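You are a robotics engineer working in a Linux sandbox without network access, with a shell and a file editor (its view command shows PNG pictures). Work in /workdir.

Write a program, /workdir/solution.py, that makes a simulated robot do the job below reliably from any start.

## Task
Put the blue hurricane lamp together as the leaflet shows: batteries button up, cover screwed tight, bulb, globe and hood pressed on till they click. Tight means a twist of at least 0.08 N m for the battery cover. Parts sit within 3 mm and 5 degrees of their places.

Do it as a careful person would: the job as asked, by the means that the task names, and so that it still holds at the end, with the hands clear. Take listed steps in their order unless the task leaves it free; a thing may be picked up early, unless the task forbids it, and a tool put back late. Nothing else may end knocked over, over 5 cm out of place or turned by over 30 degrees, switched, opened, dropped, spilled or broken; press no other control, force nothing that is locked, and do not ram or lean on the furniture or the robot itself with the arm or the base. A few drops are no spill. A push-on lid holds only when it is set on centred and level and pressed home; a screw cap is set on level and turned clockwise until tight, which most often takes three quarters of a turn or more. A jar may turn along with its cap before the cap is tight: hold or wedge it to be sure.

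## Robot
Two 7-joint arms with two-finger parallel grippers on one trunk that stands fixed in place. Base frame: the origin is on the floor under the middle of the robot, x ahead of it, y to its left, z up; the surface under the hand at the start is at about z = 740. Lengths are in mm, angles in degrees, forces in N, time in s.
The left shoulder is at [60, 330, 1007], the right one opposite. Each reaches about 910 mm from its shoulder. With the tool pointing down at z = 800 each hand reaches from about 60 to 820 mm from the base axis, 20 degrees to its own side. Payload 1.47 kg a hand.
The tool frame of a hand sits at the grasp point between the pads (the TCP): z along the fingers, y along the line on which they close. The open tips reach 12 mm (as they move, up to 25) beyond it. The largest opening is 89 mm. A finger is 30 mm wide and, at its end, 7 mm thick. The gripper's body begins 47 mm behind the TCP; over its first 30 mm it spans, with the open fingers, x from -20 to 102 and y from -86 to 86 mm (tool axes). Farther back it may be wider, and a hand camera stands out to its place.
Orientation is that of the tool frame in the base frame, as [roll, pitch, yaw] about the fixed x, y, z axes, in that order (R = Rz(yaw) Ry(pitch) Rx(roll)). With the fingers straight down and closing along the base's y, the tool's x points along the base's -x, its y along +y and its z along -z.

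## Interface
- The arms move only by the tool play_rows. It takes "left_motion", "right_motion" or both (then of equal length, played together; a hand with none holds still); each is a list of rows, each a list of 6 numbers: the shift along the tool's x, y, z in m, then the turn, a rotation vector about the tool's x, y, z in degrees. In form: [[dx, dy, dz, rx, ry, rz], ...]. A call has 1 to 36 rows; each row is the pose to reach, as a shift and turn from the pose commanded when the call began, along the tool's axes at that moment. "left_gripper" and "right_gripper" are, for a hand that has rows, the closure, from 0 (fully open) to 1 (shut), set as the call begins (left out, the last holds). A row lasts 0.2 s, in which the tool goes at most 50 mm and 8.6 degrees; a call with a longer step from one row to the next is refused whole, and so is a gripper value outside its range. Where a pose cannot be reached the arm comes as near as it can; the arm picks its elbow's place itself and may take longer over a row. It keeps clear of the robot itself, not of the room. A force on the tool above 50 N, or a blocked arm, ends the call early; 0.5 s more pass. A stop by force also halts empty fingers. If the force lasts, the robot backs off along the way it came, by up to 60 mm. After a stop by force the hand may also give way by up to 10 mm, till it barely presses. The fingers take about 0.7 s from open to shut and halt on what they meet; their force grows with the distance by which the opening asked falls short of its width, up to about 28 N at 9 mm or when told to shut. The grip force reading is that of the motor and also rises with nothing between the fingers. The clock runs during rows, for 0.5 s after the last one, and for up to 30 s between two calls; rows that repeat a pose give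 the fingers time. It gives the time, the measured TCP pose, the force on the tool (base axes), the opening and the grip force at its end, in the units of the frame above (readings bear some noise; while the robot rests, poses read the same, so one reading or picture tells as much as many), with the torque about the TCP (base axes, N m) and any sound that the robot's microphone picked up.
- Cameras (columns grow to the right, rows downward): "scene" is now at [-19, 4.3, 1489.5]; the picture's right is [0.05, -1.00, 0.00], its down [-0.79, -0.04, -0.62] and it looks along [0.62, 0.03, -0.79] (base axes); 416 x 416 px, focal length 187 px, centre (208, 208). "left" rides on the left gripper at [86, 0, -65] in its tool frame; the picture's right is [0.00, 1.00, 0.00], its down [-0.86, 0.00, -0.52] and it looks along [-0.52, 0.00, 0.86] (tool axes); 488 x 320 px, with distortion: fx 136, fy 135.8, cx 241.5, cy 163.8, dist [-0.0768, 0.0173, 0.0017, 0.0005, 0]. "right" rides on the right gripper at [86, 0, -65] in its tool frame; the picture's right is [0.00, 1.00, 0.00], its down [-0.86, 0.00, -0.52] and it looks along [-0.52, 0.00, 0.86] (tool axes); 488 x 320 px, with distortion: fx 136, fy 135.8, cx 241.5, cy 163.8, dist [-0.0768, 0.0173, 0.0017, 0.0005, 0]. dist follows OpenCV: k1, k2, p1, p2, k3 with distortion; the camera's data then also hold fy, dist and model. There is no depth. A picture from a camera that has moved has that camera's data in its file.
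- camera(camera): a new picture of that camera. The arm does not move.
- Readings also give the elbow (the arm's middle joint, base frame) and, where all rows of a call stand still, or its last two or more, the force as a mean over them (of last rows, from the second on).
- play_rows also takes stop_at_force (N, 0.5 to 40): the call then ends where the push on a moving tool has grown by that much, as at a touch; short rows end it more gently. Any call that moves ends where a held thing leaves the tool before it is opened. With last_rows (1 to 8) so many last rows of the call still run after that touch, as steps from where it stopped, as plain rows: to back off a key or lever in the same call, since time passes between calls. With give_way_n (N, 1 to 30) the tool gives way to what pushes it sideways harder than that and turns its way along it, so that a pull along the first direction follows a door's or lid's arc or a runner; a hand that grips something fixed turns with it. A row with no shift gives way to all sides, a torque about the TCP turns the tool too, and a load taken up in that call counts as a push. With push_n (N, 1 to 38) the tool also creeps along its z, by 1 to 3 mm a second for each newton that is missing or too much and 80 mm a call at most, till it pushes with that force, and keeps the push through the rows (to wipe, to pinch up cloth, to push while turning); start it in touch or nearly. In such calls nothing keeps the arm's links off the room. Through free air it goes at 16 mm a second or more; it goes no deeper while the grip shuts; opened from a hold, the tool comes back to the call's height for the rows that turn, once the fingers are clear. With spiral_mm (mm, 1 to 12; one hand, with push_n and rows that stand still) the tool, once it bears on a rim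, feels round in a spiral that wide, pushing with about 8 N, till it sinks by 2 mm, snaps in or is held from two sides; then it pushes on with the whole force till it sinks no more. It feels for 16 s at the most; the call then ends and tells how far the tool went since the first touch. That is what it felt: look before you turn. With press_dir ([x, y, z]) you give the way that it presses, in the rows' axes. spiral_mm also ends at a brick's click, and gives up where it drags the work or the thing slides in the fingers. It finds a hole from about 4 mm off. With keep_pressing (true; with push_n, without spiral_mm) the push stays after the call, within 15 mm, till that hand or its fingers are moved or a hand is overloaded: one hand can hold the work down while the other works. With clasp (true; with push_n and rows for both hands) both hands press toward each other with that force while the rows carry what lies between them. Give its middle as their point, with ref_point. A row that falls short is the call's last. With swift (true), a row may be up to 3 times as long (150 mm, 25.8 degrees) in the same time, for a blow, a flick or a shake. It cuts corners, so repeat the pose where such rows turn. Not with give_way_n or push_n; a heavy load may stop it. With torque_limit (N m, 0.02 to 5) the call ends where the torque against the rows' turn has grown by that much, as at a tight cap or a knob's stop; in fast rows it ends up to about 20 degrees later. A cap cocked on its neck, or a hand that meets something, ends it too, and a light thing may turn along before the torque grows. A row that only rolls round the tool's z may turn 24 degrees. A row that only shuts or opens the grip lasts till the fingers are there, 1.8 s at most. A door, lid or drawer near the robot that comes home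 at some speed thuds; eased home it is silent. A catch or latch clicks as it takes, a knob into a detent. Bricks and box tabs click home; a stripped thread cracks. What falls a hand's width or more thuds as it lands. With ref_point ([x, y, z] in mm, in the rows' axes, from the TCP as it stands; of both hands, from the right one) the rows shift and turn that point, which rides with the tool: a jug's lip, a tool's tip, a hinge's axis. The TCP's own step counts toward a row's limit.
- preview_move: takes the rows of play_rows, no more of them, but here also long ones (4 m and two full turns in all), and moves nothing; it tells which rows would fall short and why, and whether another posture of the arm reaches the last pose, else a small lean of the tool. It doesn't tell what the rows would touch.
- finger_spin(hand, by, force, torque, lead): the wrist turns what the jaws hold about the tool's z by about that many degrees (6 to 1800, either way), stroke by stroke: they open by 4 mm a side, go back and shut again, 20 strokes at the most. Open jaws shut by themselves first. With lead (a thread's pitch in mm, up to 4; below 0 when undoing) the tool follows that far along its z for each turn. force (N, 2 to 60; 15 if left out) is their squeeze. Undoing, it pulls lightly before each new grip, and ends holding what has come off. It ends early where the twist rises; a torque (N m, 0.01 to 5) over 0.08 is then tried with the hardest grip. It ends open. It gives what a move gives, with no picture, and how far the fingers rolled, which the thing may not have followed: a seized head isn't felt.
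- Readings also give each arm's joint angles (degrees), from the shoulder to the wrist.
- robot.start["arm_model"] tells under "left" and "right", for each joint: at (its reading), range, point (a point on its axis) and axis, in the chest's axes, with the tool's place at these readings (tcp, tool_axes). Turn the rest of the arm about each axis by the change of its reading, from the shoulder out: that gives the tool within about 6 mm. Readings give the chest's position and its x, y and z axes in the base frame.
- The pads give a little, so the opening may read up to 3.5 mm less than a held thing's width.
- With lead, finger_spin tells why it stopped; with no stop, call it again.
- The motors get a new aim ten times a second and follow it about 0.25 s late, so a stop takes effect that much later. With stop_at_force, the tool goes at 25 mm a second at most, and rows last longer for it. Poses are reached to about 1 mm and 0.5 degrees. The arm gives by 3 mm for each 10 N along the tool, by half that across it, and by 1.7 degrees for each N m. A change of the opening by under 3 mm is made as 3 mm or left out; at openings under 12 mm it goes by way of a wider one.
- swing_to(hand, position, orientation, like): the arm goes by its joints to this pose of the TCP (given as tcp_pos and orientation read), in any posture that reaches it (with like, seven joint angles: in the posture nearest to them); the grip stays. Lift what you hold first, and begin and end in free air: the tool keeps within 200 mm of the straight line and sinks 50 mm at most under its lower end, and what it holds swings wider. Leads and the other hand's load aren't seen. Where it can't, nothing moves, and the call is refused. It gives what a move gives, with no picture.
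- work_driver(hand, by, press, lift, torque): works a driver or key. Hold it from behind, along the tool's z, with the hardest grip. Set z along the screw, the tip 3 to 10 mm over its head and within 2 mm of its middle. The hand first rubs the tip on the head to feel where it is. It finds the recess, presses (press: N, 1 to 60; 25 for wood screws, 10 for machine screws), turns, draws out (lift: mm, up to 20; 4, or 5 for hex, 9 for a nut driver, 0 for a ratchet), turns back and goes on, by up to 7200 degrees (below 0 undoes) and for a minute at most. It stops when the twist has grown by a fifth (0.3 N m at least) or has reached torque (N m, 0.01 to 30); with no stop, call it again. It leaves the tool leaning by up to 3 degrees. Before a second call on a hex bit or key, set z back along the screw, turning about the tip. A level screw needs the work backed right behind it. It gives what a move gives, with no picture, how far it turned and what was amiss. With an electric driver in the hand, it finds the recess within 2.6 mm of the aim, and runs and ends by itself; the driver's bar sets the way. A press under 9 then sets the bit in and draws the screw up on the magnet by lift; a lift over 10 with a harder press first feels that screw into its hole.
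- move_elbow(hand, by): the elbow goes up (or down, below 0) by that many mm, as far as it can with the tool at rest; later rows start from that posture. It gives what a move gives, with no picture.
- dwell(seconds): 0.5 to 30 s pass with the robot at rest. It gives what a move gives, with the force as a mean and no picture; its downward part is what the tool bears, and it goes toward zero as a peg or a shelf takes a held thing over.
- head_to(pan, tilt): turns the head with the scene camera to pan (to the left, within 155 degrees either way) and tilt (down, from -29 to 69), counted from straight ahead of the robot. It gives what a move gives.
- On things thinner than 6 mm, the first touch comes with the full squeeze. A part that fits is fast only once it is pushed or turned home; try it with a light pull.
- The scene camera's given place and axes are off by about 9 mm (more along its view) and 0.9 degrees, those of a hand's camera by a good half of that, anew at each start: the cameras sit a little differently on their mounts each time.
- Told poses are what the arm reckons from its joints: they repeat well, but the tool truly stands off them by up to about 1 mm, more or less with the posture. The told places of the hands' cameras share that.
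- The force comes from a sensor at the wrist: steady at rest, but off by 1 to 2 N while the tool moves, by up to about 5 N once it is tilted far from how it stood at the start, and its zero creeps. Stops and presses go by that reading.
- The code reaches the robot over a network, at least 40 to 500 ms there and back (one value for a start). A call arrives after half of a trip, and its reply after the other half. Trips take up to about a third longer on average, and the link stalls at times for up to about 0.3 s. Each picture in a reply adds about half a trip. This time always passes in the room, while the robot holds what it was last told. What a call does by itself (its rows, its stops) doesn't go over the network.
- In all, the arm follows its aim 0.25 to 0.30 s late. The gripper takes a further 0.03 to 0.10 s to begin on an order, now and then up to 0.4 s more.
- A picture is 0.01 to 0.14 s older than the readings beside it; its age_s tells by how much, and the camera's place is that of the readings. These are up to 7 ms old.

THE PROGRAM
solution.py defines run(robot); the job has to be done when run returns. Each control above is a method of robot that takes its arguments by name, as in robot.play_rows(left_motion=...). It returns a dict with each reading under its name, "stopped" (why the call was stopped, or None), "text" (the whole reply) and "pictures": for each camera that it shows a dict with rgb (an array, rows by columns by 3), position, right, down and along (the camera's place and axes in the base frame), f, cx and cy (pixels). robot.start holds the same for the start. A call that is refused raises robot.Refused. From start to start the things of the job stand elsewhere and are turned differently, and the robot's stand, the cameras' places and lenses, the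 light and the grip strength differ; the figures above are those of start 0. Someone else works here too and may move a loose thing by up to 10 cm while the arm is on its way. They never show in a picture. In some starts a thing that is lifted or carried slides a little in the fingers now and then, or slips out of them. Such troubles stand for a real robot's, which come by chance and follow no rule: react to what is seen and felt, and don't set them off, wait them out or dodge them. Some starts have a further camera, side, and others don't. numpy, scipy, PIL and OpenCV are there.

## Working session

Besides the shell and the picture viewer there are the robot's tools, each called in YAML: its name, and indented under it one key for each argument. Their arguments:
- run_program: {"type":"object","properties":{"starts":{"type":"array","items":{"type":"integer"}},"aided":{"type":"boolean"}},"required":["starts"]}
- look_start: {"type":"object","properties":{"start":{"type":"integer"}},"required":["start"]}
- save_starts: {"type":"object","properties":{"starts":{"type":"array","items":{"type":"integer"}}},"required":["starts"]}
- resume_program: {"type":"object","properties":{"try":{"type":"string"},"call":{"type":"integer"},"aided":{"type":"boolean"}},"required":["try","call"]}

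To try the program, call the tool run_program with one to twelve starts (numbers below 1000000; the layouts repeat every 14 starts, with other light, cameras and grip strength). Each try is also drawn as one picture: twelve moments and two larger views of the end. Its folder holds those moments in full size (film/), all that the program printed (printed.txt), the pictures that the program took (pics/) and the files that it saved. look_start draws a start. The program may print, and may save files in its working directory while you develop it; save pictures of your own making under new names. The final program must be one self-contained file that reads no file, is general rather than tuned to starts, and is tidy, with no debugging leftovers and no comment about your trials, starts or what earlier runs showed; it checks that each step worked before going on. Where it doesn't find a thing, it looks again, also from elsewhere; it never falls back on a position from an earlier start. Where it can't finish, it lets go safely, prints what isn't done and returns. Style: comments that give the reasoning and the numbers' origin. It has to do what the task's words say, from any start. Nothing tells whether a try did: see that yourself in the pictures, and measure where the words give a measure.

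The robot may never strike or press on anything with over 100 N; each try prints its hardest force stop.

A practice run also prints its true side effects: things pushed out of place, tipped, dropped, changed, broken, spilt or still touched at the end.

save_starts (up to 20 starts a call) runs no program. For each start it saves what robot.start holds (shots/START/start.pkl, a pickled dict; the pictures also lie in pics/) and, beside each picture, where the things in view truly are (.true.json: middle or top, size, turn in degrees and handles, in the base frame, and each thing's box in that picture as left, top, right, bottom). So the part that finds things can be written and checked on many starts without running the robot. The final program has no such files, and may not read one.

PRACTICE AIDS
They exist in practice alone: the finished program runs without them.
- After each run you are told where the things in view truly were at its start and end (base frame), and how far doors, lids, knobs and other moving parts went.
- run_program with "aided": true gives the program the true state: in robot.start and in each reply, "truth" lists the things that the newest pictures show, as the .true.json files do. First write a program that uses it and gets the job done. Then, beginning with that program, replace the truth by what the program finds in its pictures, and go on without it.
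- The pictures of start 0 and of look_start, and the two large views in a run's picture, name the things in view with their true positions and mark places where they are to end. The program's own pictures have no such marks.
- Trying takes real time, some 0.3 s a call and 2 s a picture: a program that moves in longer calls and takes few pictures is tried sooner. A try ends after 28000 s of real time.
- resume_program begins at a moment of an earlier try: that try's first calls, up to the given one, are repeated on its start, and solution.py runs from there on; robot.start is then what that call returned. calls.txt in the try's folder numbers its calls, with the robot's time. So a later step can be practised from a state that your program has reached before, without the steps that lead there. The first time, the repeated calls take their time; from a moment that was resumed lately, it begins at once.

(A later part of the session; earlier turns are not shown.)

View /workdir/view/a.png

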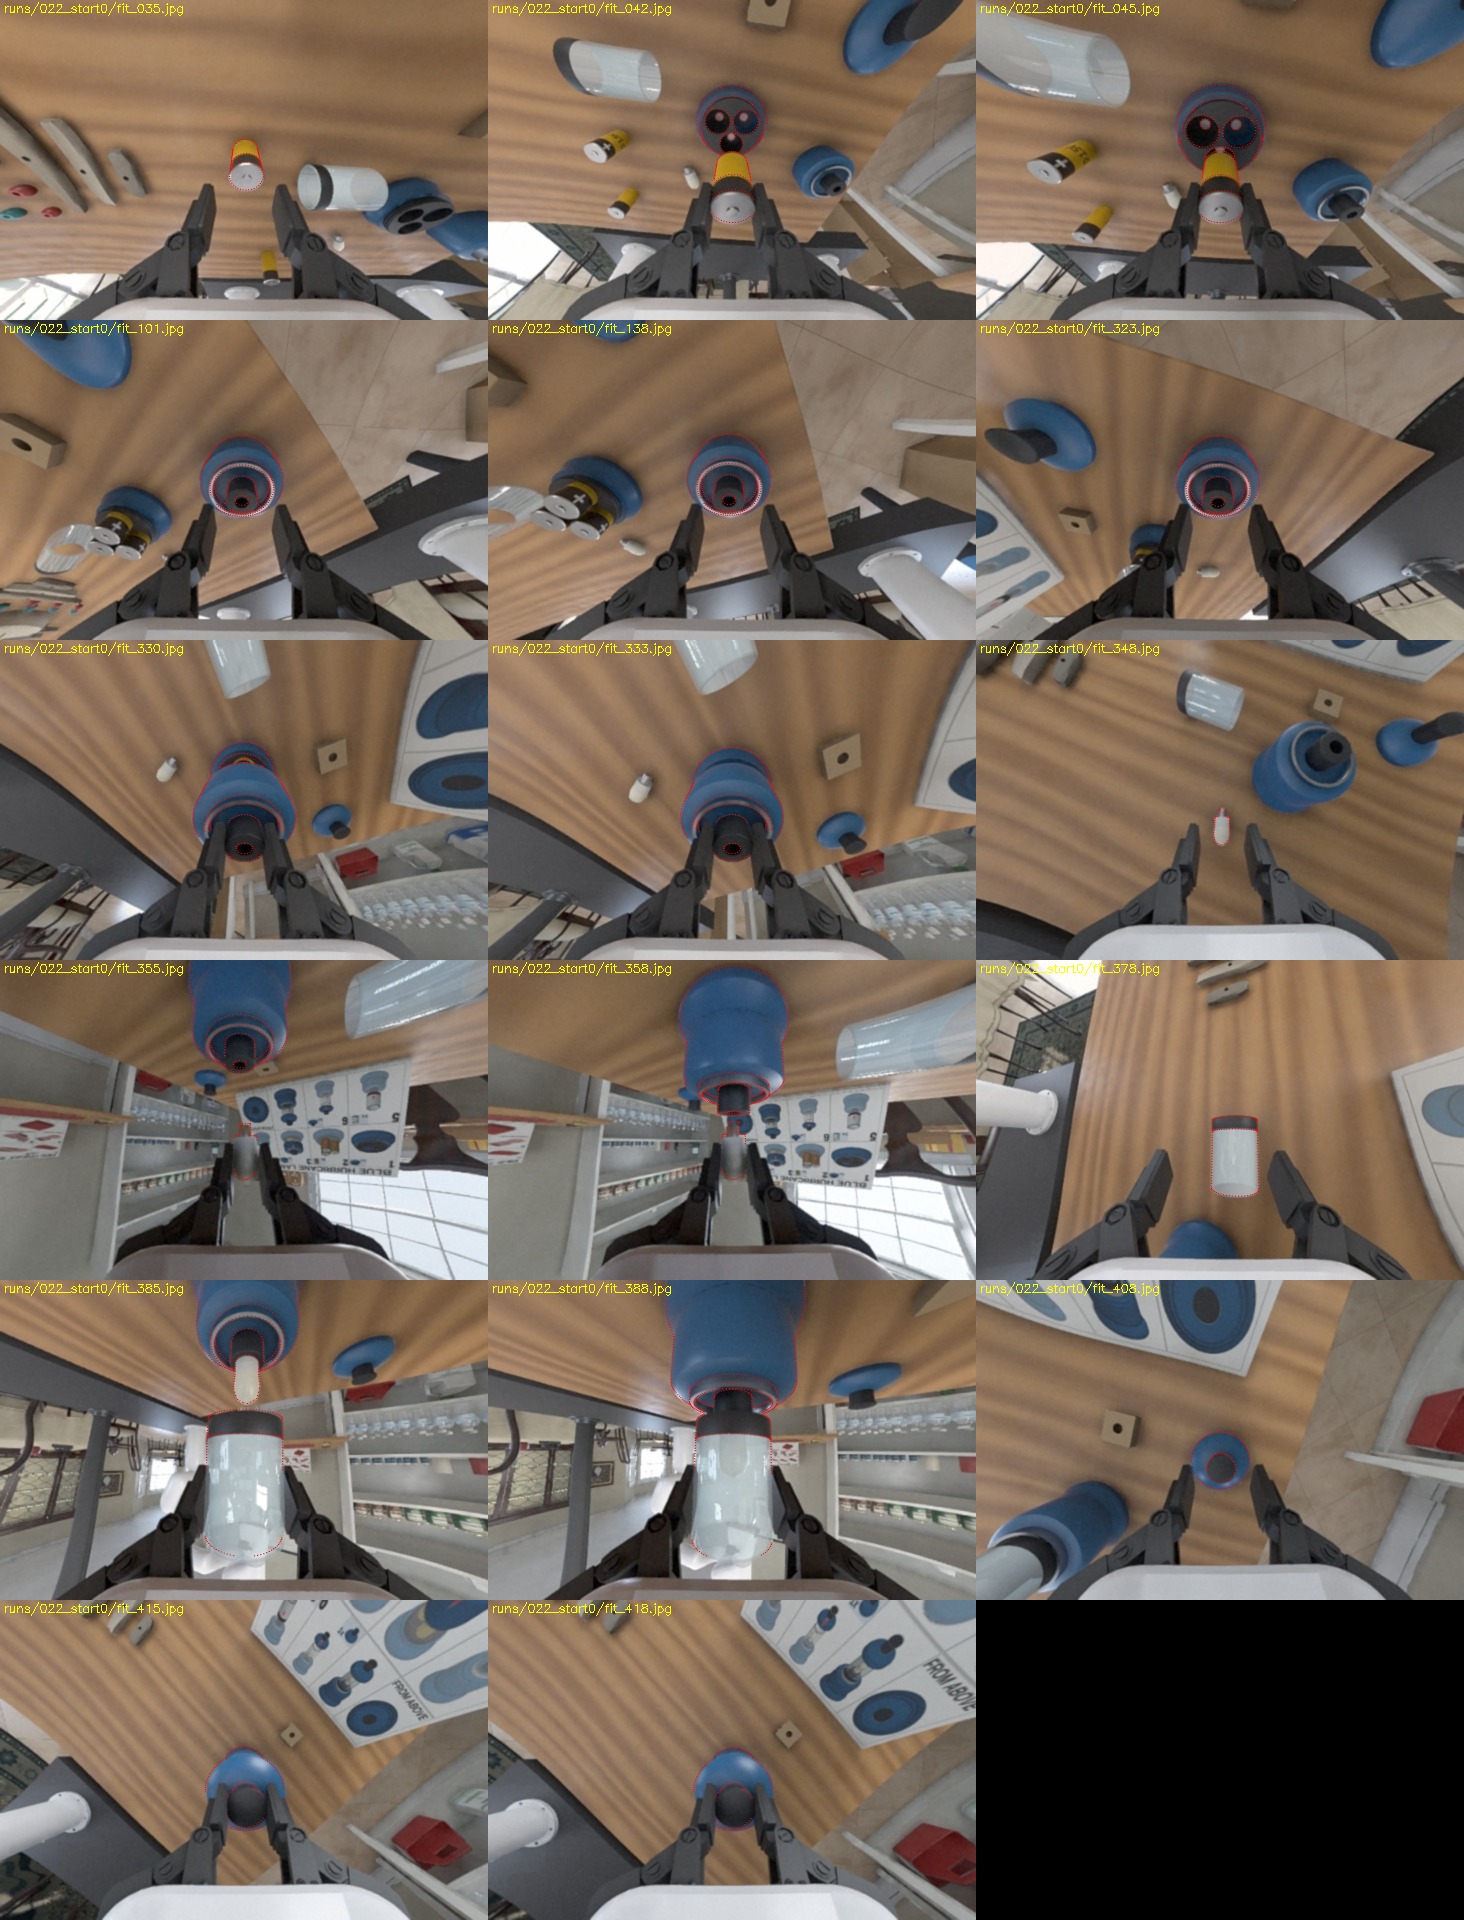

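```bash
cd /workdir && wc -l src/*.py dev/*.py && cat src/p1_model.py
```

```text
   234 src/p1_model.py
   229 src/p2_vision.py
   155 src/p3_search.py
   164 src/p4_arm.py
   104 src/p5_plan.py
   365 src/p6_job.py
    41 dev/base0.py
    49 dev/base1.py
    32 dev/collect.py
   109 dev/core0.py
    34 dev/data.py
    20 dev/e10.py
    11 dev/e11.py
     6 dev/e12.py
    13 dev/e13.py
    30 dev/e3.py
    15 dev/e4.py
    15 dev/e5.py
    37 dev/e6.py
    16 dev/e7.py
    27 dev/e8.py
    12 dev/e9.py
    33 dev/explore1.py
    50 dev/explore2.py
   117 dev/geomfit.py
    80 dev/hooks.py
     6 dev/pio.py
    24 dev/rect.py
    20 dev/t1.py
    29 dev/t2.py
    36 dev/t3.py
    17 dev/t4.py
    29 dev/t5.py
    28 dev/t6.py
    22 dev/t7.py
    25 dev/t8.py
  2234 total
import functools
import itertools
from collections import Counter, namedtuple

import cv2
import numpy as np
from scipy import ndimage
from scipy.spatial.transform import Rotation

# ------------------------------------------------------------------------------ poses

TABLE = 740.0
UP = np.array([0.0, 0.0, 1.0])


def unit(v):
    v = np.asarray(v, float)
    return v / np.maximum(np.linalg.norm(v, axis=-1, keepdims=True), 1e-12)


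def spin(degrees):
    """The rotation matrix of a rotation vector."""
    return Rotation.from_rotvec(np.array(degrees, float), degrees=True).as_matrix()


def rotvec(matrix):
    return Rotation.from_matrix(matrix).as_rotvec(degrees=True)


def pose(position, rotation=np.eye(3)):
    result = np.eye(4)
    result[:3, :3], result[:3, 3] = rotation, position
    return result


def inverse(frame):
    return pose(-frame[:3, :3].T @ frame[:3, 3], frame[:3, :3].T)


def carry(frame, points):
    return np.asarray(points, float) @ frame[:3, :3].T + frame[:3, 3]


def shifted(frame, by):
    """The frame moved along the base's axes."""
    return pose(frame[:3, 3] + by, frame[:3, :3])


def bearing(v):
    return np.degrees(np.arctan2(v[1], v[0]))


def wrap(degrees):
    return (degrees + 180) % 360 - 180


def lean(axis):
    """How far a direction is from straight up, in degrees."""
    return np.degrees(np.arccos(np.clip(axis[2], -1, 1)))


# ------------------------------------------------------------------------------ the parts

WOOD, BLUE, DARK, BLACK, YELLOW, PALE, UNKNOWN = range(7)


class Shape:
    """A body made of turned pieces. A piece is the (x, y) of its axis and a profile of
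    (radius, height, material from here to the next point), from the foot up. Holes are
    (x, y, radius, height) in flat faces; rests are (tilt, headings to try) on a table."""

    def __init__(self, name, colour, rests, pieces, holes=()):
        self.name, self.colour, self.rests, self.holes = name, colour, rests, holes
        self.pieces = [(at, np.array(profile, float)) for at, profile in pieces]
        self.cones = np.array([(*at, *a[:2], *b[:2], a[2]) for at, profile in self.pieces
                               for a, b in zip(profile, profile[1:])])
        self.radius = self.cones[:, 2].max()
        self.height = self.cones[:, 3].max()
        ring = np.exp(2j * np.pi * np.arange(16) / 16)
        self.hull = np.array([(x + r * q.real, y + r * q.imag, z)
                              for x, y, r, z in self.cones[:, :4] for q in ring])

    def joined(self, other, at):
        """This shape with another one standing on it, foot at the given place."""
        added = [(at[:2], profile + (0, at[2], 0)) for _, profile in other.pieces]
        return Shape(self.name, self.colour, self.rests, self.pieces + added, self.holes)

    def cast(self, eye, rays):
        """Range to, and material of, the first surface along each ray (inf for a miss)."""
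        x, y, r0, z0, r1, z1, material = self.cones.T
        x, y = eye[0] - x, eye[1] - y
        dx, dy, dz = rays.T[..., None]
        flat = z0 == z1
        slope = (r1 - r0) / np.where(flat, 1, z1 - z0)
        r_eye = r0 + slope * (eye[2] - z0)
        a = dx * dx + dy * dy - (slope * dz) ** 2
        b = x * dx + y * dy - r_eye * slope * dz
        with np.errstate(invalid="ignore", divide="ignore"):
            t = (z0 - eye[2]) / dz
            r = np.hypot(x + t * dx, y + t * dy)
            hit = flat & (t > 0) & ((r - r0) * (r - r1) <= 0)
            for hx, hy, hr, hz in self.holes:
                hit &= (z0 != hz) | (np.hypot(eye[0] - hx + t * dx, eye[1] - hy + t * dy) > hr)
            first = np.where(hit, t, np.inf)
            root = np.sqrt(b * b - a * (x * x + y * y - r_eye * r_eye))
            for t in ((-b - root) / a, (-b + root) / a):
                z = eye[2] + t * dz
                hit = ~flat & (t > 0) & (t < first) & ((z - z0) * (z - z1) <= 0)
                first = np.where(hit, t, first)
        return first.min(1), material[first.argmin(1)].astype(int)

    def outline(self, eye, step):
        """Points and tangents of the contours and changes of material seen from the eye."""
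        found = []
        for (x, y), profile in self.pieces:
            r, z, material = profile.T
            dr, dz = np.diff(r), np.diff(z)
            toward = np.arctan2(eye[1] - y, eye[0] - x)
            # Stretch k faces the eye at an angle where across[k] cos(angle - toward) > along[k].
            across = dz * np.hypot(eye[0] - x, eye[1] - y)
            along = dr * (eye[2] - z[:-1]) + dz * r[:-1]
            for k in range(len(r)):
                angle = np.linspace(0, 2 * np.pi, int(2 * np.pi * r[k] / step), endpoint=False)
                if 0 < k < len(r) - 1:
                    below, above = (across[j] * np.cos(angle - toward) > along[j]
                                    for j in (k - 1, k))
                    angle = angle[(below != above) | below & (material[k] != material[k - 1])]
                c, s, o = np.cos(angle), np.sin(angle), 0 * angle
                found.append([x + r[k] * c, y + r[k] * s, z[k] + o, -s, c, o])
                if k < len(r) - 1 and abs(along[k]) < abs(across[k]):
                    count = round(np.hypot(dr[k], dz[k]) / step)
                    t = (np.arange(count) + 0.5) / max(count, 1)
                    for side in (-1, 1):
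                        angle = toward + side * np.arccos(along[k] / across[k])
                        c, s, o, radius = np.cos(angle), np.sin(angle), 0 * t, r[k] + t * dr[k]
                        found.append([x + radius * c, y + radius * s, z[k] + t * dz[k],
                                      dr[k] * c + o, dr[k] * s + o, dz[k] + o])
        found = np.hstack(found).T
        return found[:, :3], unit(found[:, 3:])


def turned(name, colour, tilts, profile):
    rests = [(tilt, range(0, 360, 15) if tilt % 180 else [0]) for tilt in tilts]
    return Shape(name, colour, rests, [((0, 0), profile)])


# The parts' profiles in mm, measured in calibrated close-up pictures of them.
WELLS = [np.array([21.9 * np.cos(a), 21.9 * np.sin(a), 7.0]) for a in np.radians([0, 120, 240])]
BASE = Shape("base", BLUE, [(0, range(0, 360, 15))],
             [((0, 0), [(0, 0, BLUE), (55, 0, BLUE), (55, 11, BLUE), (48.8, 28, BLUE),
                        (42.4, 28, DARK), (42.4, 40, DARK), (0, 40, DARK)])]
             + [(well[:2], [(17, 40, BLACK), (17, 7, BLACK), (6.2, 7, PALE), (0, 7, PALE)])
                for well in WELLS],
             holes=[(*well[:2], 17, 40) for well in WELLS])
BATTERY = turned("battery", YELLOW, (0, 90, 180), [
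    (0, 0, PALE), (16.4, 0, YELLOW), (16.4, 40, DARK), (16.4, 57.5, PALE), (15.5, 59.5, PALE),
    (0, 59.5, PALE)])
COVER = turned("cover", BLUE, (0,), [
    (0, 0, BLUE), (47.9, 0, BLUE), (47.1, 39, BLUE), (43, 43, BLUE), (33.8, 43, PALE),
    (33.8, 50, PALE), (30.5, 50, DARK), (30.5, 43, BLUE), (15.1, 43, DARK), (15.1, 66, DARK),
    (6.2, 66, BLACK), (6.2, 54, BLACK), (0, 54, BLACK)])
BULB = turned("bulb", PALE, (88, 0), [
    (0, 0, PALE), (5, 0, PALE), (5, 11.5, PALE), (10.6, 11.5, PALE), (10.6, 25, PALE),
    (11.6, 35.5, PALE), (9.1, 45.5, PALE), (3.2, 50, PALE), (0, 51, PALE)])
GLOBE = turned("globe", PALE, (90, 0, 180), [
    (0, 0, PALE), (29, 0, DARK), (29, 14.4, PALE), (29, 85, PALE), (0, 85, PALE)])
HOOD = turned("hood", BLUE, (0,), [
    (0, 0, BLUE), (41.8, 0, BLUE), (41.8, 7, BLUE), (35.3, 12, BLUE), (28.3, 16, BLUE),
    (20.5, 20, BLUE), (14.5, 22, DARK), (14.5, 41, DARK), (16.7, 41, DARK), (16.7, 43.5, DARK),
    (8, 47, DARK), (0, 47, DARK)])


class Part:
    """A shape at a pose in the base frame: origin at its foot, z along its axis."""

    def __init__(self, shape, frame):
        self.shape, self.frame = shape, frame

    @classmethod
    def resting(cls, shape, place, heading, tilt):
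        """On the table with its middle over the place, leaning toward the heading."""
        rotation = spin(UP * heading) @ spin([0, tilt, 0])
        foot = np.append(place[:2], 0) - rotation[:, 2] * shape.height / 2
        foot[2] = TABLE - (shape.hull @ rotation[2]).min()
        return cls(shape, pose(foot, rotation))

    @property
    def axis(self):
        return self.frame[:3, 2]

    @property
    def middle(self):
        return carry(self.frame, [0, 0, self.shape.height / 2])

    @property
    def hull(self):
        return carry(self.frame, self.shape.hull)

    def cast(self, eye, rays):
        return self.shape.cast(carry(inverse(self.frame), eye), rays @ self.frame[:3, :3])


# ------------------------------------------------------------------------------ the hand

FULL_OPENING = 88.8


def fingertip(width):
    """How far the tips reach beyond the TCP: they swing on 55 mm links, 12 mm when open."""
    return np.sqrt(55 ** 2 - (35.5 - (FULL_OPENING - width) / 2) ** 2) - 30


def hand_boxes(width):
    """Boxes (low corner, high corner) in the tool frame that hold the hand; the camera last."""
    tip, face = fingertip(width), width / 2
    finger = np.array([[(-15, face, tip - 15), (15, face + 7, tip)],
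                       [(-15, face, tip - 45), (15, face + 13, tip - 15)],
                       [(-16, face, tip - 60), (16, face + 22, tip - 38)],
                       [(-17, face, tip - 70), (17, face + 35, tip - 50)],
                       [(-18, 0, -90), (18, face + 43, tip - 64)]])
    body = [[(-36, -50, -160), (36, 50, -47)], [(-45, -45, -290), (45, 45, -160)],
            [(30, -16, -120), (104, 16, -60)]]
    return np.concatenate([finger, np.sort(finger * (1, -1, 1), axis=1), body])


@functools.cache
def hand_points(width):
    """Points on the faces of those boxes, at most 8 mm apart."""
    points = []
    for low, high in hand_boxes(width):
        axes = [np.linspace(a, b, int((b - a) // 8) + 2) for a, b in zip(low, high)]
        grid = np.stack(np.meshgrid(*axes), -1).reshape(-1, 3)
        points.append(grid[((grid == low) | (grid == high)).any(1)])
    return np.vstack(points)
```

```bash
cd /workdir && cat src/p2_vision.py src/p3_search.py
```

```text
# ------------------------------------------------------------------------------ pictures

# A tone is (brightness, blue against red, green against both) on a log scale, so that
# exposure and colour cast drop out of any difference between two tones.
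TONE_AXES = np.array([[0.2, 0.2, 0.2], [-1.0, 0.0, 1.0], [-1.0, 2.0, -1.0]], np.float32)
# Each material's usual tone less that of the table's wood, in the order of their numbers.
TONES = np.array([[0, 0, 0], [-0.3, 1.4, 0.05], [-0.45, 0.6, -0.05], [-1.1, 0.7, -0.05],
                  [-0.35, -1.2, 1.15], [0.3, 0.6, 0], [0, 0, 0]])
Edges = namedtuple("Edges", "points pixels normals contrast")


class View:
    """One picture from a hand camera. mount is the hand's estimate of how its camera sits
    off the told place: a shift (mm) and a turn (degrees) in the camera's axes."""

    def __init__(self, picture, tool, width, mount):
        axes = np.transpose([picture[key] for key in ("right", "down", "along")])
        self.told = pose(picture["position"], spin(rotvec(axes)))
        self.tool, self.width, self.mount = tool, width, mount
        self.focal = np.array([picture["f"], picture.get("fy", picture["f"])])
        self.centre = np.array([picture["cx"], picture["cy"]])
        self.lens = np.array(picture.get("dist", [0] * 5), float)
        self.colour = cv2.GaussianBlur(picture["rgb"].astype(np.float32), (0, 0), 0.6)
        self.size = np.array(self.colour.shape[1::-1])
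        self.mask_hand()
        # The offset tames the grain of near-black pixels.
        self.tone = np.log(self.colour + 0.06 * np.median(self.colour) + 1) @ TONE_AXES.T
        # Wood is the reddish tone that fills most of the table's middle, in front of the robot.
        middle = np.mgrid[250:800:10, -100:500:10, TABLE:TABLE + 1].reshape(3, -1).T
        pixels = self.project(middle)
        steep = unit(middle - self.frame[:3, 3])[:, 2] < -0.4
        wood = self.nearest(self.tone, pixels[self.shows(middle, pixels) & steep])
        if (wood[:, 1] < -0.3).sum() < 30:
            wood = self.tone.reshape(-1, 3)
        self.tone -= np.median(wood[wood[:, 1] <= max(-0.3, wood[:, 1].min())], axis=0)

    @property
    def frame(self):
        return self.told @ pose(self.mount[:3], spin(self.mount[3:]))

    def mask_hand(self):
        """Works out, for each pixel, the range at which the hand itself gets in the way."""
        columns, rows = self.size // 2
        pixels = (np.mgrid[:rows, :columns][::-1].reshape(2, -1).T * 2 + 0.5 - self.centre)
        flat = cv2.undistortPoints((pixels / self.focal)[:, None], np.eye(3), self.lens)[:, 0]
        camera = inverse(self.tool) @ self.frame
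        rays = unit(np.c_[flat, np.ones(len(flat))]) @ camera[:3, :3].T + 1e-9
        free = np.full(len(rays), np.inf)
        for box in hand_boxes(self.width)[:-1]:
            low, high = ((corner - camera[:3, 3]) / rays for corner in box)
            near, far = np.minimum(low, high).max(1), np.maximum(low, high).min(1)
            free = np.where((0 < near) & (near < far), np.minimum(free, near), free)
        free = ndimage.minimum_filter(free.reshape(rows, columns), 3)
        self.free = free.repeat(2, 0).repeat(2, 1)

    def cover(self, parts):
        """The pixels that the parts take up, with a fringe."""
        covered = np.zeros(self.size[::-1], np.uint8)
        for part in parts:
            corners = self.project(part.hull).astype(np.int32)
            cv2.fillConvexPoly(covered, cv2.convexHull(corners), 1)
        return cv2.dilate(covered, np.ones((7, 7), np.uint8)) > 0

    def project(self, points):
        frame = self.frame
        local = (points - frame[:3, 3]) @ frame[:3, :3]
        # The picture's corners lie about 3 out; clipping keeps the lens polynomial sane.
        x, y = np.clip(local[..., :2] / np.maximum(local[..., 2:], 1e-3), -4, 4).T
        k1, k2, p1, p2, k3 = self.lens
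        r2 = x * x + y * y
        gain = 1 + r2 * (k1 + r2 * (k2 + r2 * k3))
        return np.array([x * gain + 2 * p1 * x * y + p2 * (r2 + 2 * x * x),
                         y * gain + 2 * p2 * x * y + p1 * (r2 + 2 * y * y)]).T * self.focal + self.centre

    def shows(self, points, pixels):
        """Which points are in the picture and not behind the hand."""
        inside = ((pixels > 3) & (pixels < self.size - 4)).all(-1)
        ranges = np.linalg.norm(points - self.frame[:3, 3], axis=-1)
        return inside & (ranges < self.nearest(self.free, pixels))

    def nearest(self, image, pixels):
        index = np.clip(np.rint(pixels), 0, self.size - 1).astype(int)
        return image[index[..., 1], index[..., 0]]

    def smooth(self, image, pixels):
        return cv2.remap(image, pixels.astype(np.float32), None, cv2.INTER_CUBIC,
                         borderMode=cv2.BORDER_REPLICATE)

    def gradients(self, edges):
        """How many pixels each edge point moves along its normal per mm along x, y and z."""
        moved = self.project(edges.points + 0.1 * np.eye(3)[:, None]) - edges.pixels
        return (moved * edges.normals).sum(-1).T / 0.1

    def edges(self, part, others=()):
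        """The edges that the part should show, and the change of tone across each."""
        eye = self.frame[:3, 3]
        per_pixel = np.linalg.norm(eye - part.middle) / self.focal[0]
        points, tangents = part.shape.outline(carry(inverse(part.frame), eye), 2.5 * per_pixel)
        points, tangents = carry(part.frame, points), tangents @ part.frame[:3, :3].T
        pixels = self.project(points)
        keep = self.shows(points, pixels)
        points, tangents, pixels = points[keep], tangents[keep], pixels[keep]
        normals = unit(self.project(points + 0.1 * tangents) - pixels)[:, ::-1] * (1, -1)
        # Three rays per point: at it, and a pixel and a half to either side.
        sight = points - eye
        aside = unit(np.cross(tangents, sight))
        rate = ((self.project(points + 0.1 * aside) - pixels) * normals).sum(1) / 0.1
        aside *= 1.5 / np.where(abs(rate) < 1e-3, 1e-3, rate)[:, None]
        rays = unit(np.vstack([sight, sight - aside, sight + aside]))
        ranges, material = part.cast(eye, rays)
        own = np.isfinite(ranges)
        # A ray that misses ends on the table, unless it runs nearly level or meets the hand.
        hand = self.nearest(self.free, np.vstack([pixels + k * normals for k in (0, -1.5, 1.5)]))
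        material[~own] = np.where((rays[:, 2] < -0.3) & np.isinf(hand), WOOD, UNKNOWN)[~own]
        for other in others:
            offset = other.middle - eye
            if other is part or not (np.linalg.norm(np.cross(rays, offset), axis=1)
                                     < np.hypot(other.shape.radius, other.shape.height / 2)).any():
                continue
            other_ranges, other_material = other.cast(eye, rays)
            nearer = other_ranges < ranges
            ranges[nearer], material[nearer] = other_ranges[nearer], other_material[nearer]
            own[nearer] = False
        _, before, after = material.reshape(3, -1)
        keep = ((ranges[:len(points)] > np.linalg.norm(sight, axis=1) - 2.5)
                & (before != after) & own.reshape(3, -1)[1:].any(0))
        known = (before != UNKNOWN) & (after != UNKNOWN)
        contrast = unit(TONES[after] - TONES[before]) * known[:, None]
        return Edges(points[keep], pixels[keep], normals[keep], contrast[keep])

    def likeness(self, edges, pixels):
        """From -1 to 1: is there an edge of the expected kind at these pixels (edge, try, 2)?"""
        across = 1.5 * edges.normals[:, None]
        change = self.nearest(self.tone, pixels + across) - self.nearest(self.tone, pixels - across)
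        size = np.linalg.norm(change, axis=-1)
        along = np.where(edges.contrast.any(1)[:, None],
                         (change * edges.contrast[:, None]).sum(-1), 0.6 * size)
        return along / np.hypot(size, 0.2)

    def scan(self, edges, shifts):
        """The edges' mean likeness with their part moved by each of the shifts."""
        edges = Edges(*(field[::len(field) // 50 + 1] for field in edges))
        pixels = self.project(edges.points[:, None] + shifts.reshape(-1, 3))
        scores = self.likeness(edges, pixels).sum(0) / (len(edges.points) + 5)
        return scores.reshape(shifts.shape[:-1])

    def match(self, edges, reach):
        """Each edge's true place along its normal, within reach pixels, and a weight."""
        steps = np.arange(-reach - 1, reach + 1.1, 0.5)
        pixels = edges.pixels[:, None] + steps[:, None] * edges.normals[:, None]
        colours = self.smooth(self.colour, pixels)
        slope = np.linalg.norm(colours[:, 2:] - colours[:, :-2], axis=2)
        left, middle, right = slope[:, :-2], slope[:, 1:-1], slope[:, 2:]
        steps = steps[2:-2]
        merit = (np.maximum(self.likeness(edges, pixels[:, 2:-2]), 0)
                 * ((middle >= left) & (middle > right)) * middle / (middle + 4))
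        best = np.arange(len(merit)), (merit * np.exp(-(steps / reach) ** 2)).argmax(1)
        bend = np.minimum(left[best] - 2 * middle[best] + right[best], -1e-6)
        peak = np.clip((left[best] - right[best]) / bend / 2, -1, 1)
        return steps[best[1]] + 0.5 * peak, merit[best]


# ------------------------------------------------------------------------------ fitting

# How freely a fit may shift (mm) and turn (degrees) things: a part that rests on the table
# (base axes), a camera on its mount (the task gives 5 mm, more along the view, and half a
# degree), and each single picture (the arm stands up to 1 mm off its told pose).
ON_TABLE = np.array([30, 30, 0.02, 0.01, 0.01, 30])
MOUNT_PLAY = np.array([5, 5, 10, 0.8, 0.8, 0.8])
PICTURE_PLAY = np.array([0.7, 0.7, 0.7, 0.1, 0.1, 0.1])
EDGE_NOISE = 0.6  # pixels


def fit(views, parts, others=(), reaches=(6, 4, 3, 2, 2), play=None, mounts=()):
    """Moves the parts, and the given camera mounts, until the edges that they should show
    lie on the pictures' edges (Gauss-Newton; one round per reach, in pixels, of the search
    for those edges). play maps a part to (axes, its freedom in these axes)."""
    anchors = [(part.middle, part.frame[:3, :3].copy()) for part in parts]
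    size = 6 * (len(parts) + len(mounts))
    blocks = [slice(i, i + 6) for i in range(0, size, 6)]
    for reach in reaches:
        # The normal equations; the last column holds their right-hand side.
        system = np.zeros((size, size + 1))
        for view in views:
            axes, eye = view.frame[:3, :3], view.frame[:3, 3]
            own = np.diag(np.r_[np.zeros(size + 1), PICTURE_PLAY ** -2])
            for part, block in zip(parts, blocks):
                edges = view.edges(part, [*parts, *others])
                if len(edges.points) < 6:
                    continue
                miss, merit = view.match(edges, reach)
                shift = view.gradients(edges)
                rows = np.zeros((len(miss), size + 7))
                rows[:, size] = miss
                rows[:, block] = np.c_[shift, np.radians(np.cross(edges.points - part.middle, shift))]
                rows[:, -6:] = -np.c_[shift @ axes,
                                      np.radians(np.cross(edges.points - eye, shift)) @ axes]
                for mount, mount_block in zip(mounts, blocks[len(parts):]):
                    rows[:, mount_block] = rows[:, -6:] * (mount is view.mount)
                weight = merit / (1 + (3 * miss / reach) ** 2) / EDGE_NOISE ** 2
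                own += rows.T @ (rows * weight[:, None])
            # The picture's own pose error (the last six unknowns) is eliminated here.
            system += own[:size, :-6] - own[:size, -6:] @ np.linalg.solve(own[-6:, -6:], own[-6:, :-6])
        for part, block, (middle, rotation) in zip(parts, blocks, anchors):
            axes, freedom = (play or {}).get(part, (np.eye(3), ON_TABLE))
            axes = np.kron(np.eye(2), axes) / freedom
            strayed = np.r_[part.middle - middle, rotvec(part.frame[:3, :3] @ rotation.T)]
            system[block, block] += axes @ axes.T
            system[block, size] -= axes @ axes.T @ strayed
        for mount, block in zip(mounts, blocks[len(parts):]):
            system[block, block] += np.diag(MOUNT_PLAY ** -2.0)
            system[block, size] -= mount / MOUNT_PLAY ** 2
        steps = np.linalg.solve(system[:, :size], system[:, size]).reshape(-1, 6)
        for part, step in zip(parts, steps):
            middle = part.middle
            part.frame = pose(middle + step[:3], spin(step[3:])) @ pose(-middle) @ part.frame
        for mount, step in zip(mounts, steps[len(parts):]):
            mount += step


def agreement(views, part, others=()):
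    """How much of the part's outline the pictures bear out (0 where they hardly show it)."""
    scores = [np.zeros(8)]
    for view in views:
        edges = view.edges(part, others)
        scores.append(view.likeness(edges, edges.pixels[:, None])[:, 0])
    return np.concatenate(scores).mean()


# ------------------------------------------------------------------------------ searching

# The table as a grid of cells, as far as the arms can reach.
CELL = 4.0
CORNER = np.array([150.0, -450.0])
CELLS = np.moveaxis(np.mgrid[:225, :300], 0, -1) * CELL + CORNER
# A part that is there scores an agreement of 0.6 to 0.9, a look-alike under 0.45.
BORNE_OUT = 0.5
SHIFTS = np.moveaxis(np.mgrid[-15:16:2.5, -15:16:2.5, :1], 0, -1)[:, :, 0]


def cell_of(points):
    """The index into the grid of the cell under each point."""
    index = np.rint((points[..., :2] - CORNER) / CELL).astype(int)
    return tuple(np.moveaxis(np.clip(index, 0, np.array(CELLS.shape[:2]) - 1), -1, 0))


def tones_at(views, places, height, known=()):
    """Each view's tone at this height over the places; NaN where it has no fair sight of them."""
    points = np.insert(places, 2, TABLE + height, axis=-1)
    tones = []
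    for view in views:
        pixels, eye = view.project(points), view.frame[:3, 3]
        fair = (view.shows(points, pixels) & ~view.nearest(view.cover(known), pixels)
                & (unit(points - eye)[..., 2] < -0.35))
        tones.append(np.where(fair[..., None], view.nearest(view.tone, pixels), np.nan))
    return np.array(tones)


def seeds(views, shape, height, known, area):
    """Places where the views agree on a blob of about the shape's size and colour."""
    tones = tones_at(views, CELLS, height, known)
    bright, blue, green = np.moveaxis(tones, -1, 0)
    coloured = {BLUE: (blue > 0.9) & (bright < 0.15), YELLOW: green > 0.5,
                PALE: (blue > 0.35) & (bright > -0.05)}[shape.colour]
    seen = np.isfinite(blue).sum(0) + 0.5
    solid, coloured = ((blue > 0.35) | (green > 0.5)).sum(0) / seen, coloured.sum(0) / seen

    def blur(image, radii):
        return cv2.GaussianBlur(image, (0, 0), radii * shape.radius / CELL)

    merit = (blur(solid, 0.5) - blur(solid, 1.5)) * blur(coloured, 1) * area
    peaks = (merit == ndimage.maximum_filter(merit, 7)) & (merit > 0.003)
    return CELLS[peaks][np.argsort(-merit[peaks])[:6]]


def guesses(views, shape, known=(), area=True, slack=0):
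    """Ways that the shape may rest in the views, the likeliest first. Each view may put it
    up to slack mm apart, for cameras whose mounts aren't known yet."""
    found = []
    for tilt, headings in shape.rests:
        height = min(Part.resting(shape, CORNER, 0, tilt).middle[2] - TABLE, 25)
        for place in seeds(views, shape, height, known, area):
            middle = np.append(place, TABLE + height)
            near = sorted((view for view in views if view.shows(middle, view.project(middle))),
                          key=lambda view: np.linalg.norm(view.frame[:3, 3] - middle))[:4]
            scores = np.zeros((len(headings), *SHIFTS.shape[:2]))
            for view, (k, heading) in itertools.product(near, enumerate(headings)):
                score = view.scan(view.edges(Part.resting(shape, place, heading, tilt)), SHIFTS)
                scores[k] += ndimage.maximum_filter(score, 1 + 2 * round(slack / 2.5)) / len(near)
            # Slack makes a plateau of the best score; smoothing picks the middle of it.
            scores += 0.1 * ndimage.uniform_filter(scores, (1, 5, 5))
            k, i, j = np.unravel_index(scores.argmax(), scores.shape)
            found.append((scores.max(),
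                          Part.resting(shape, place + SHIFTS[i, j, :2], headings[k], tilt)))
    return [part for _, part in sorted(found, key=lambda entry: -entry[0])]


def apart(part, others):
    return all(np.linalg.norm((part.middle - other.middle)[:2])
               > 0.8 * (part.shape.radius + other.shape.radius) for other in others)


def find(views, shape, count, known, area=True):
    """Up to count parts of this shape that the views bear out, besides the known parts."""
    tried = guesses(views, shape, known, area)[:count + 3]
    for part in tried:
        fit(views, [part], known, reaches=(4, 3, 2))
    found = []
    for score, part in sorted(((agreement(views, part, known), part) for part in tried),
                              key=lambda entry: -entry[0]):
        if score > BORNE_OUT and len(found) < count and apart(part, [*known, *found]):
            found.append(part)
    return found


def oddness(views, places, height, known=()):
    """How far from wood the places look: the lower quartile over the views, which ignores
    glare and whatever merely hides a place from some side. NaN where nothing is seen."""
    _, blue, green = np.moveaxis(tones_at(views, places, height, known), -1, 0)
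    odd = np.sort(np.maximum(blue, green - 0.2), axis=0)
    return np.take_along_axis(odd, np.isfinite(odd).sum(0)[None] // 4, 0)[0]


def table_top(views):
    """The table's cells. Its edges run along the base's axes; the floor is bluer by 0.3."""
    wood = oddness(views, CELLS, 0) < 0.17
    near = (350 < CELLS[:, 0, 0]) & (CELLS[:, 0, 0] < 700)
    table = np.zeros(wood.shape, bool)
    columns = longest_run(wood[near].mean(0) > 0.25)
    table[longest_run(wood[:, columns].mean(1) > 0.25), columns] = True
    return table


def longest_run(flags):
    labels, _ = ndimage.label(ndimage.median_filter(flags, 9))
    runs = ndimage.find_objects(labels) or [(slice(0, 0),)]
    return max(runs, key=lambda run: run[0].stop - run[0].start)[0]


def survey_relief(views, table, known):
    """The height of whatever stands on the table besides the known parts, cell by cell."""
    level = ndimage.median_filter(np.nan_to_num(oddness(views, CELLS, 5, known)), 3)
    # Low things of wood, like a holder, stand out only against the table right round them.
    things = table & ((level > 0.35) | (level - ndimage.grey_opening(level, 19) > 0.13))
    things = ndimage.binary_opening(things, np.ones((3, 3)))
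    # A thing goes up for as long as the views see no wood past it.
    relief, standing = np.where(things, 20.0, 0), np.ones(things.sum(), bool)
    for height in range(20, 300, 20):
        standing &= oddness(views, CELLS[things], height, known) > 0.35
        relief[things] += 20 * standing
    # What is this tall is the leaflet. Its face leans back by 31 degrees, taken here as 25.
    face = 20 + np.cumsum(relief > 150, axis=0) * CELL / np.tan(np.radians(25))
    return TABLE + np.where(relief > 150, np.minimum(relief, face), relief)


class Terrain:
    """What the hand has to keep clear of, as a map of heights."""

    def __init__(self, relief, parts):
        heights = relief.copy()
        for part in parts:
            near = np.linalg.norm(CELLS - part.middle[:2], axis=-1) < 70
            eye = part.middle + 5000 * UP
            rays = unit(np.insert(CELLS[near], 2, part.middle[2], axis=1) - eye)
            heights[near] = np.maximum(heights[near], eye[2] + part.cast(eye, rays)[0] * rays[:, 2])
        # Widened by 4, 8, 16 and 28 mm: from the least room that will do to room for travel.
        self.levels = [cv2.dilate(heights, cv2.getStructuringElement(cv2.MORPH_ELLIPSE, (size, size)))
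                       for size in (3, 5, 9, 15)]

    def crowding(self, points):
        """The cost of putting a body's points there: 0 with room all round, inf with none."""
        cells = cell_of(points)
        for level, cost in zip(self.levels, (np.inf, 6, 2, 1)):
            if (points[:, 2] < level[cells] + 1).any():
                return cost
        return 0

    def lift(self, points):
        """How far a body's points must rise to travel: 20 mm over all that is known, and
        over the height of a loose part (66 mm) that someone may have put in the way."""
        floor = np.maximum(self.levels[-1][cell_of(points)] + 20, TABLE + 75)
        return (floor - points[:, 2]).max()
```

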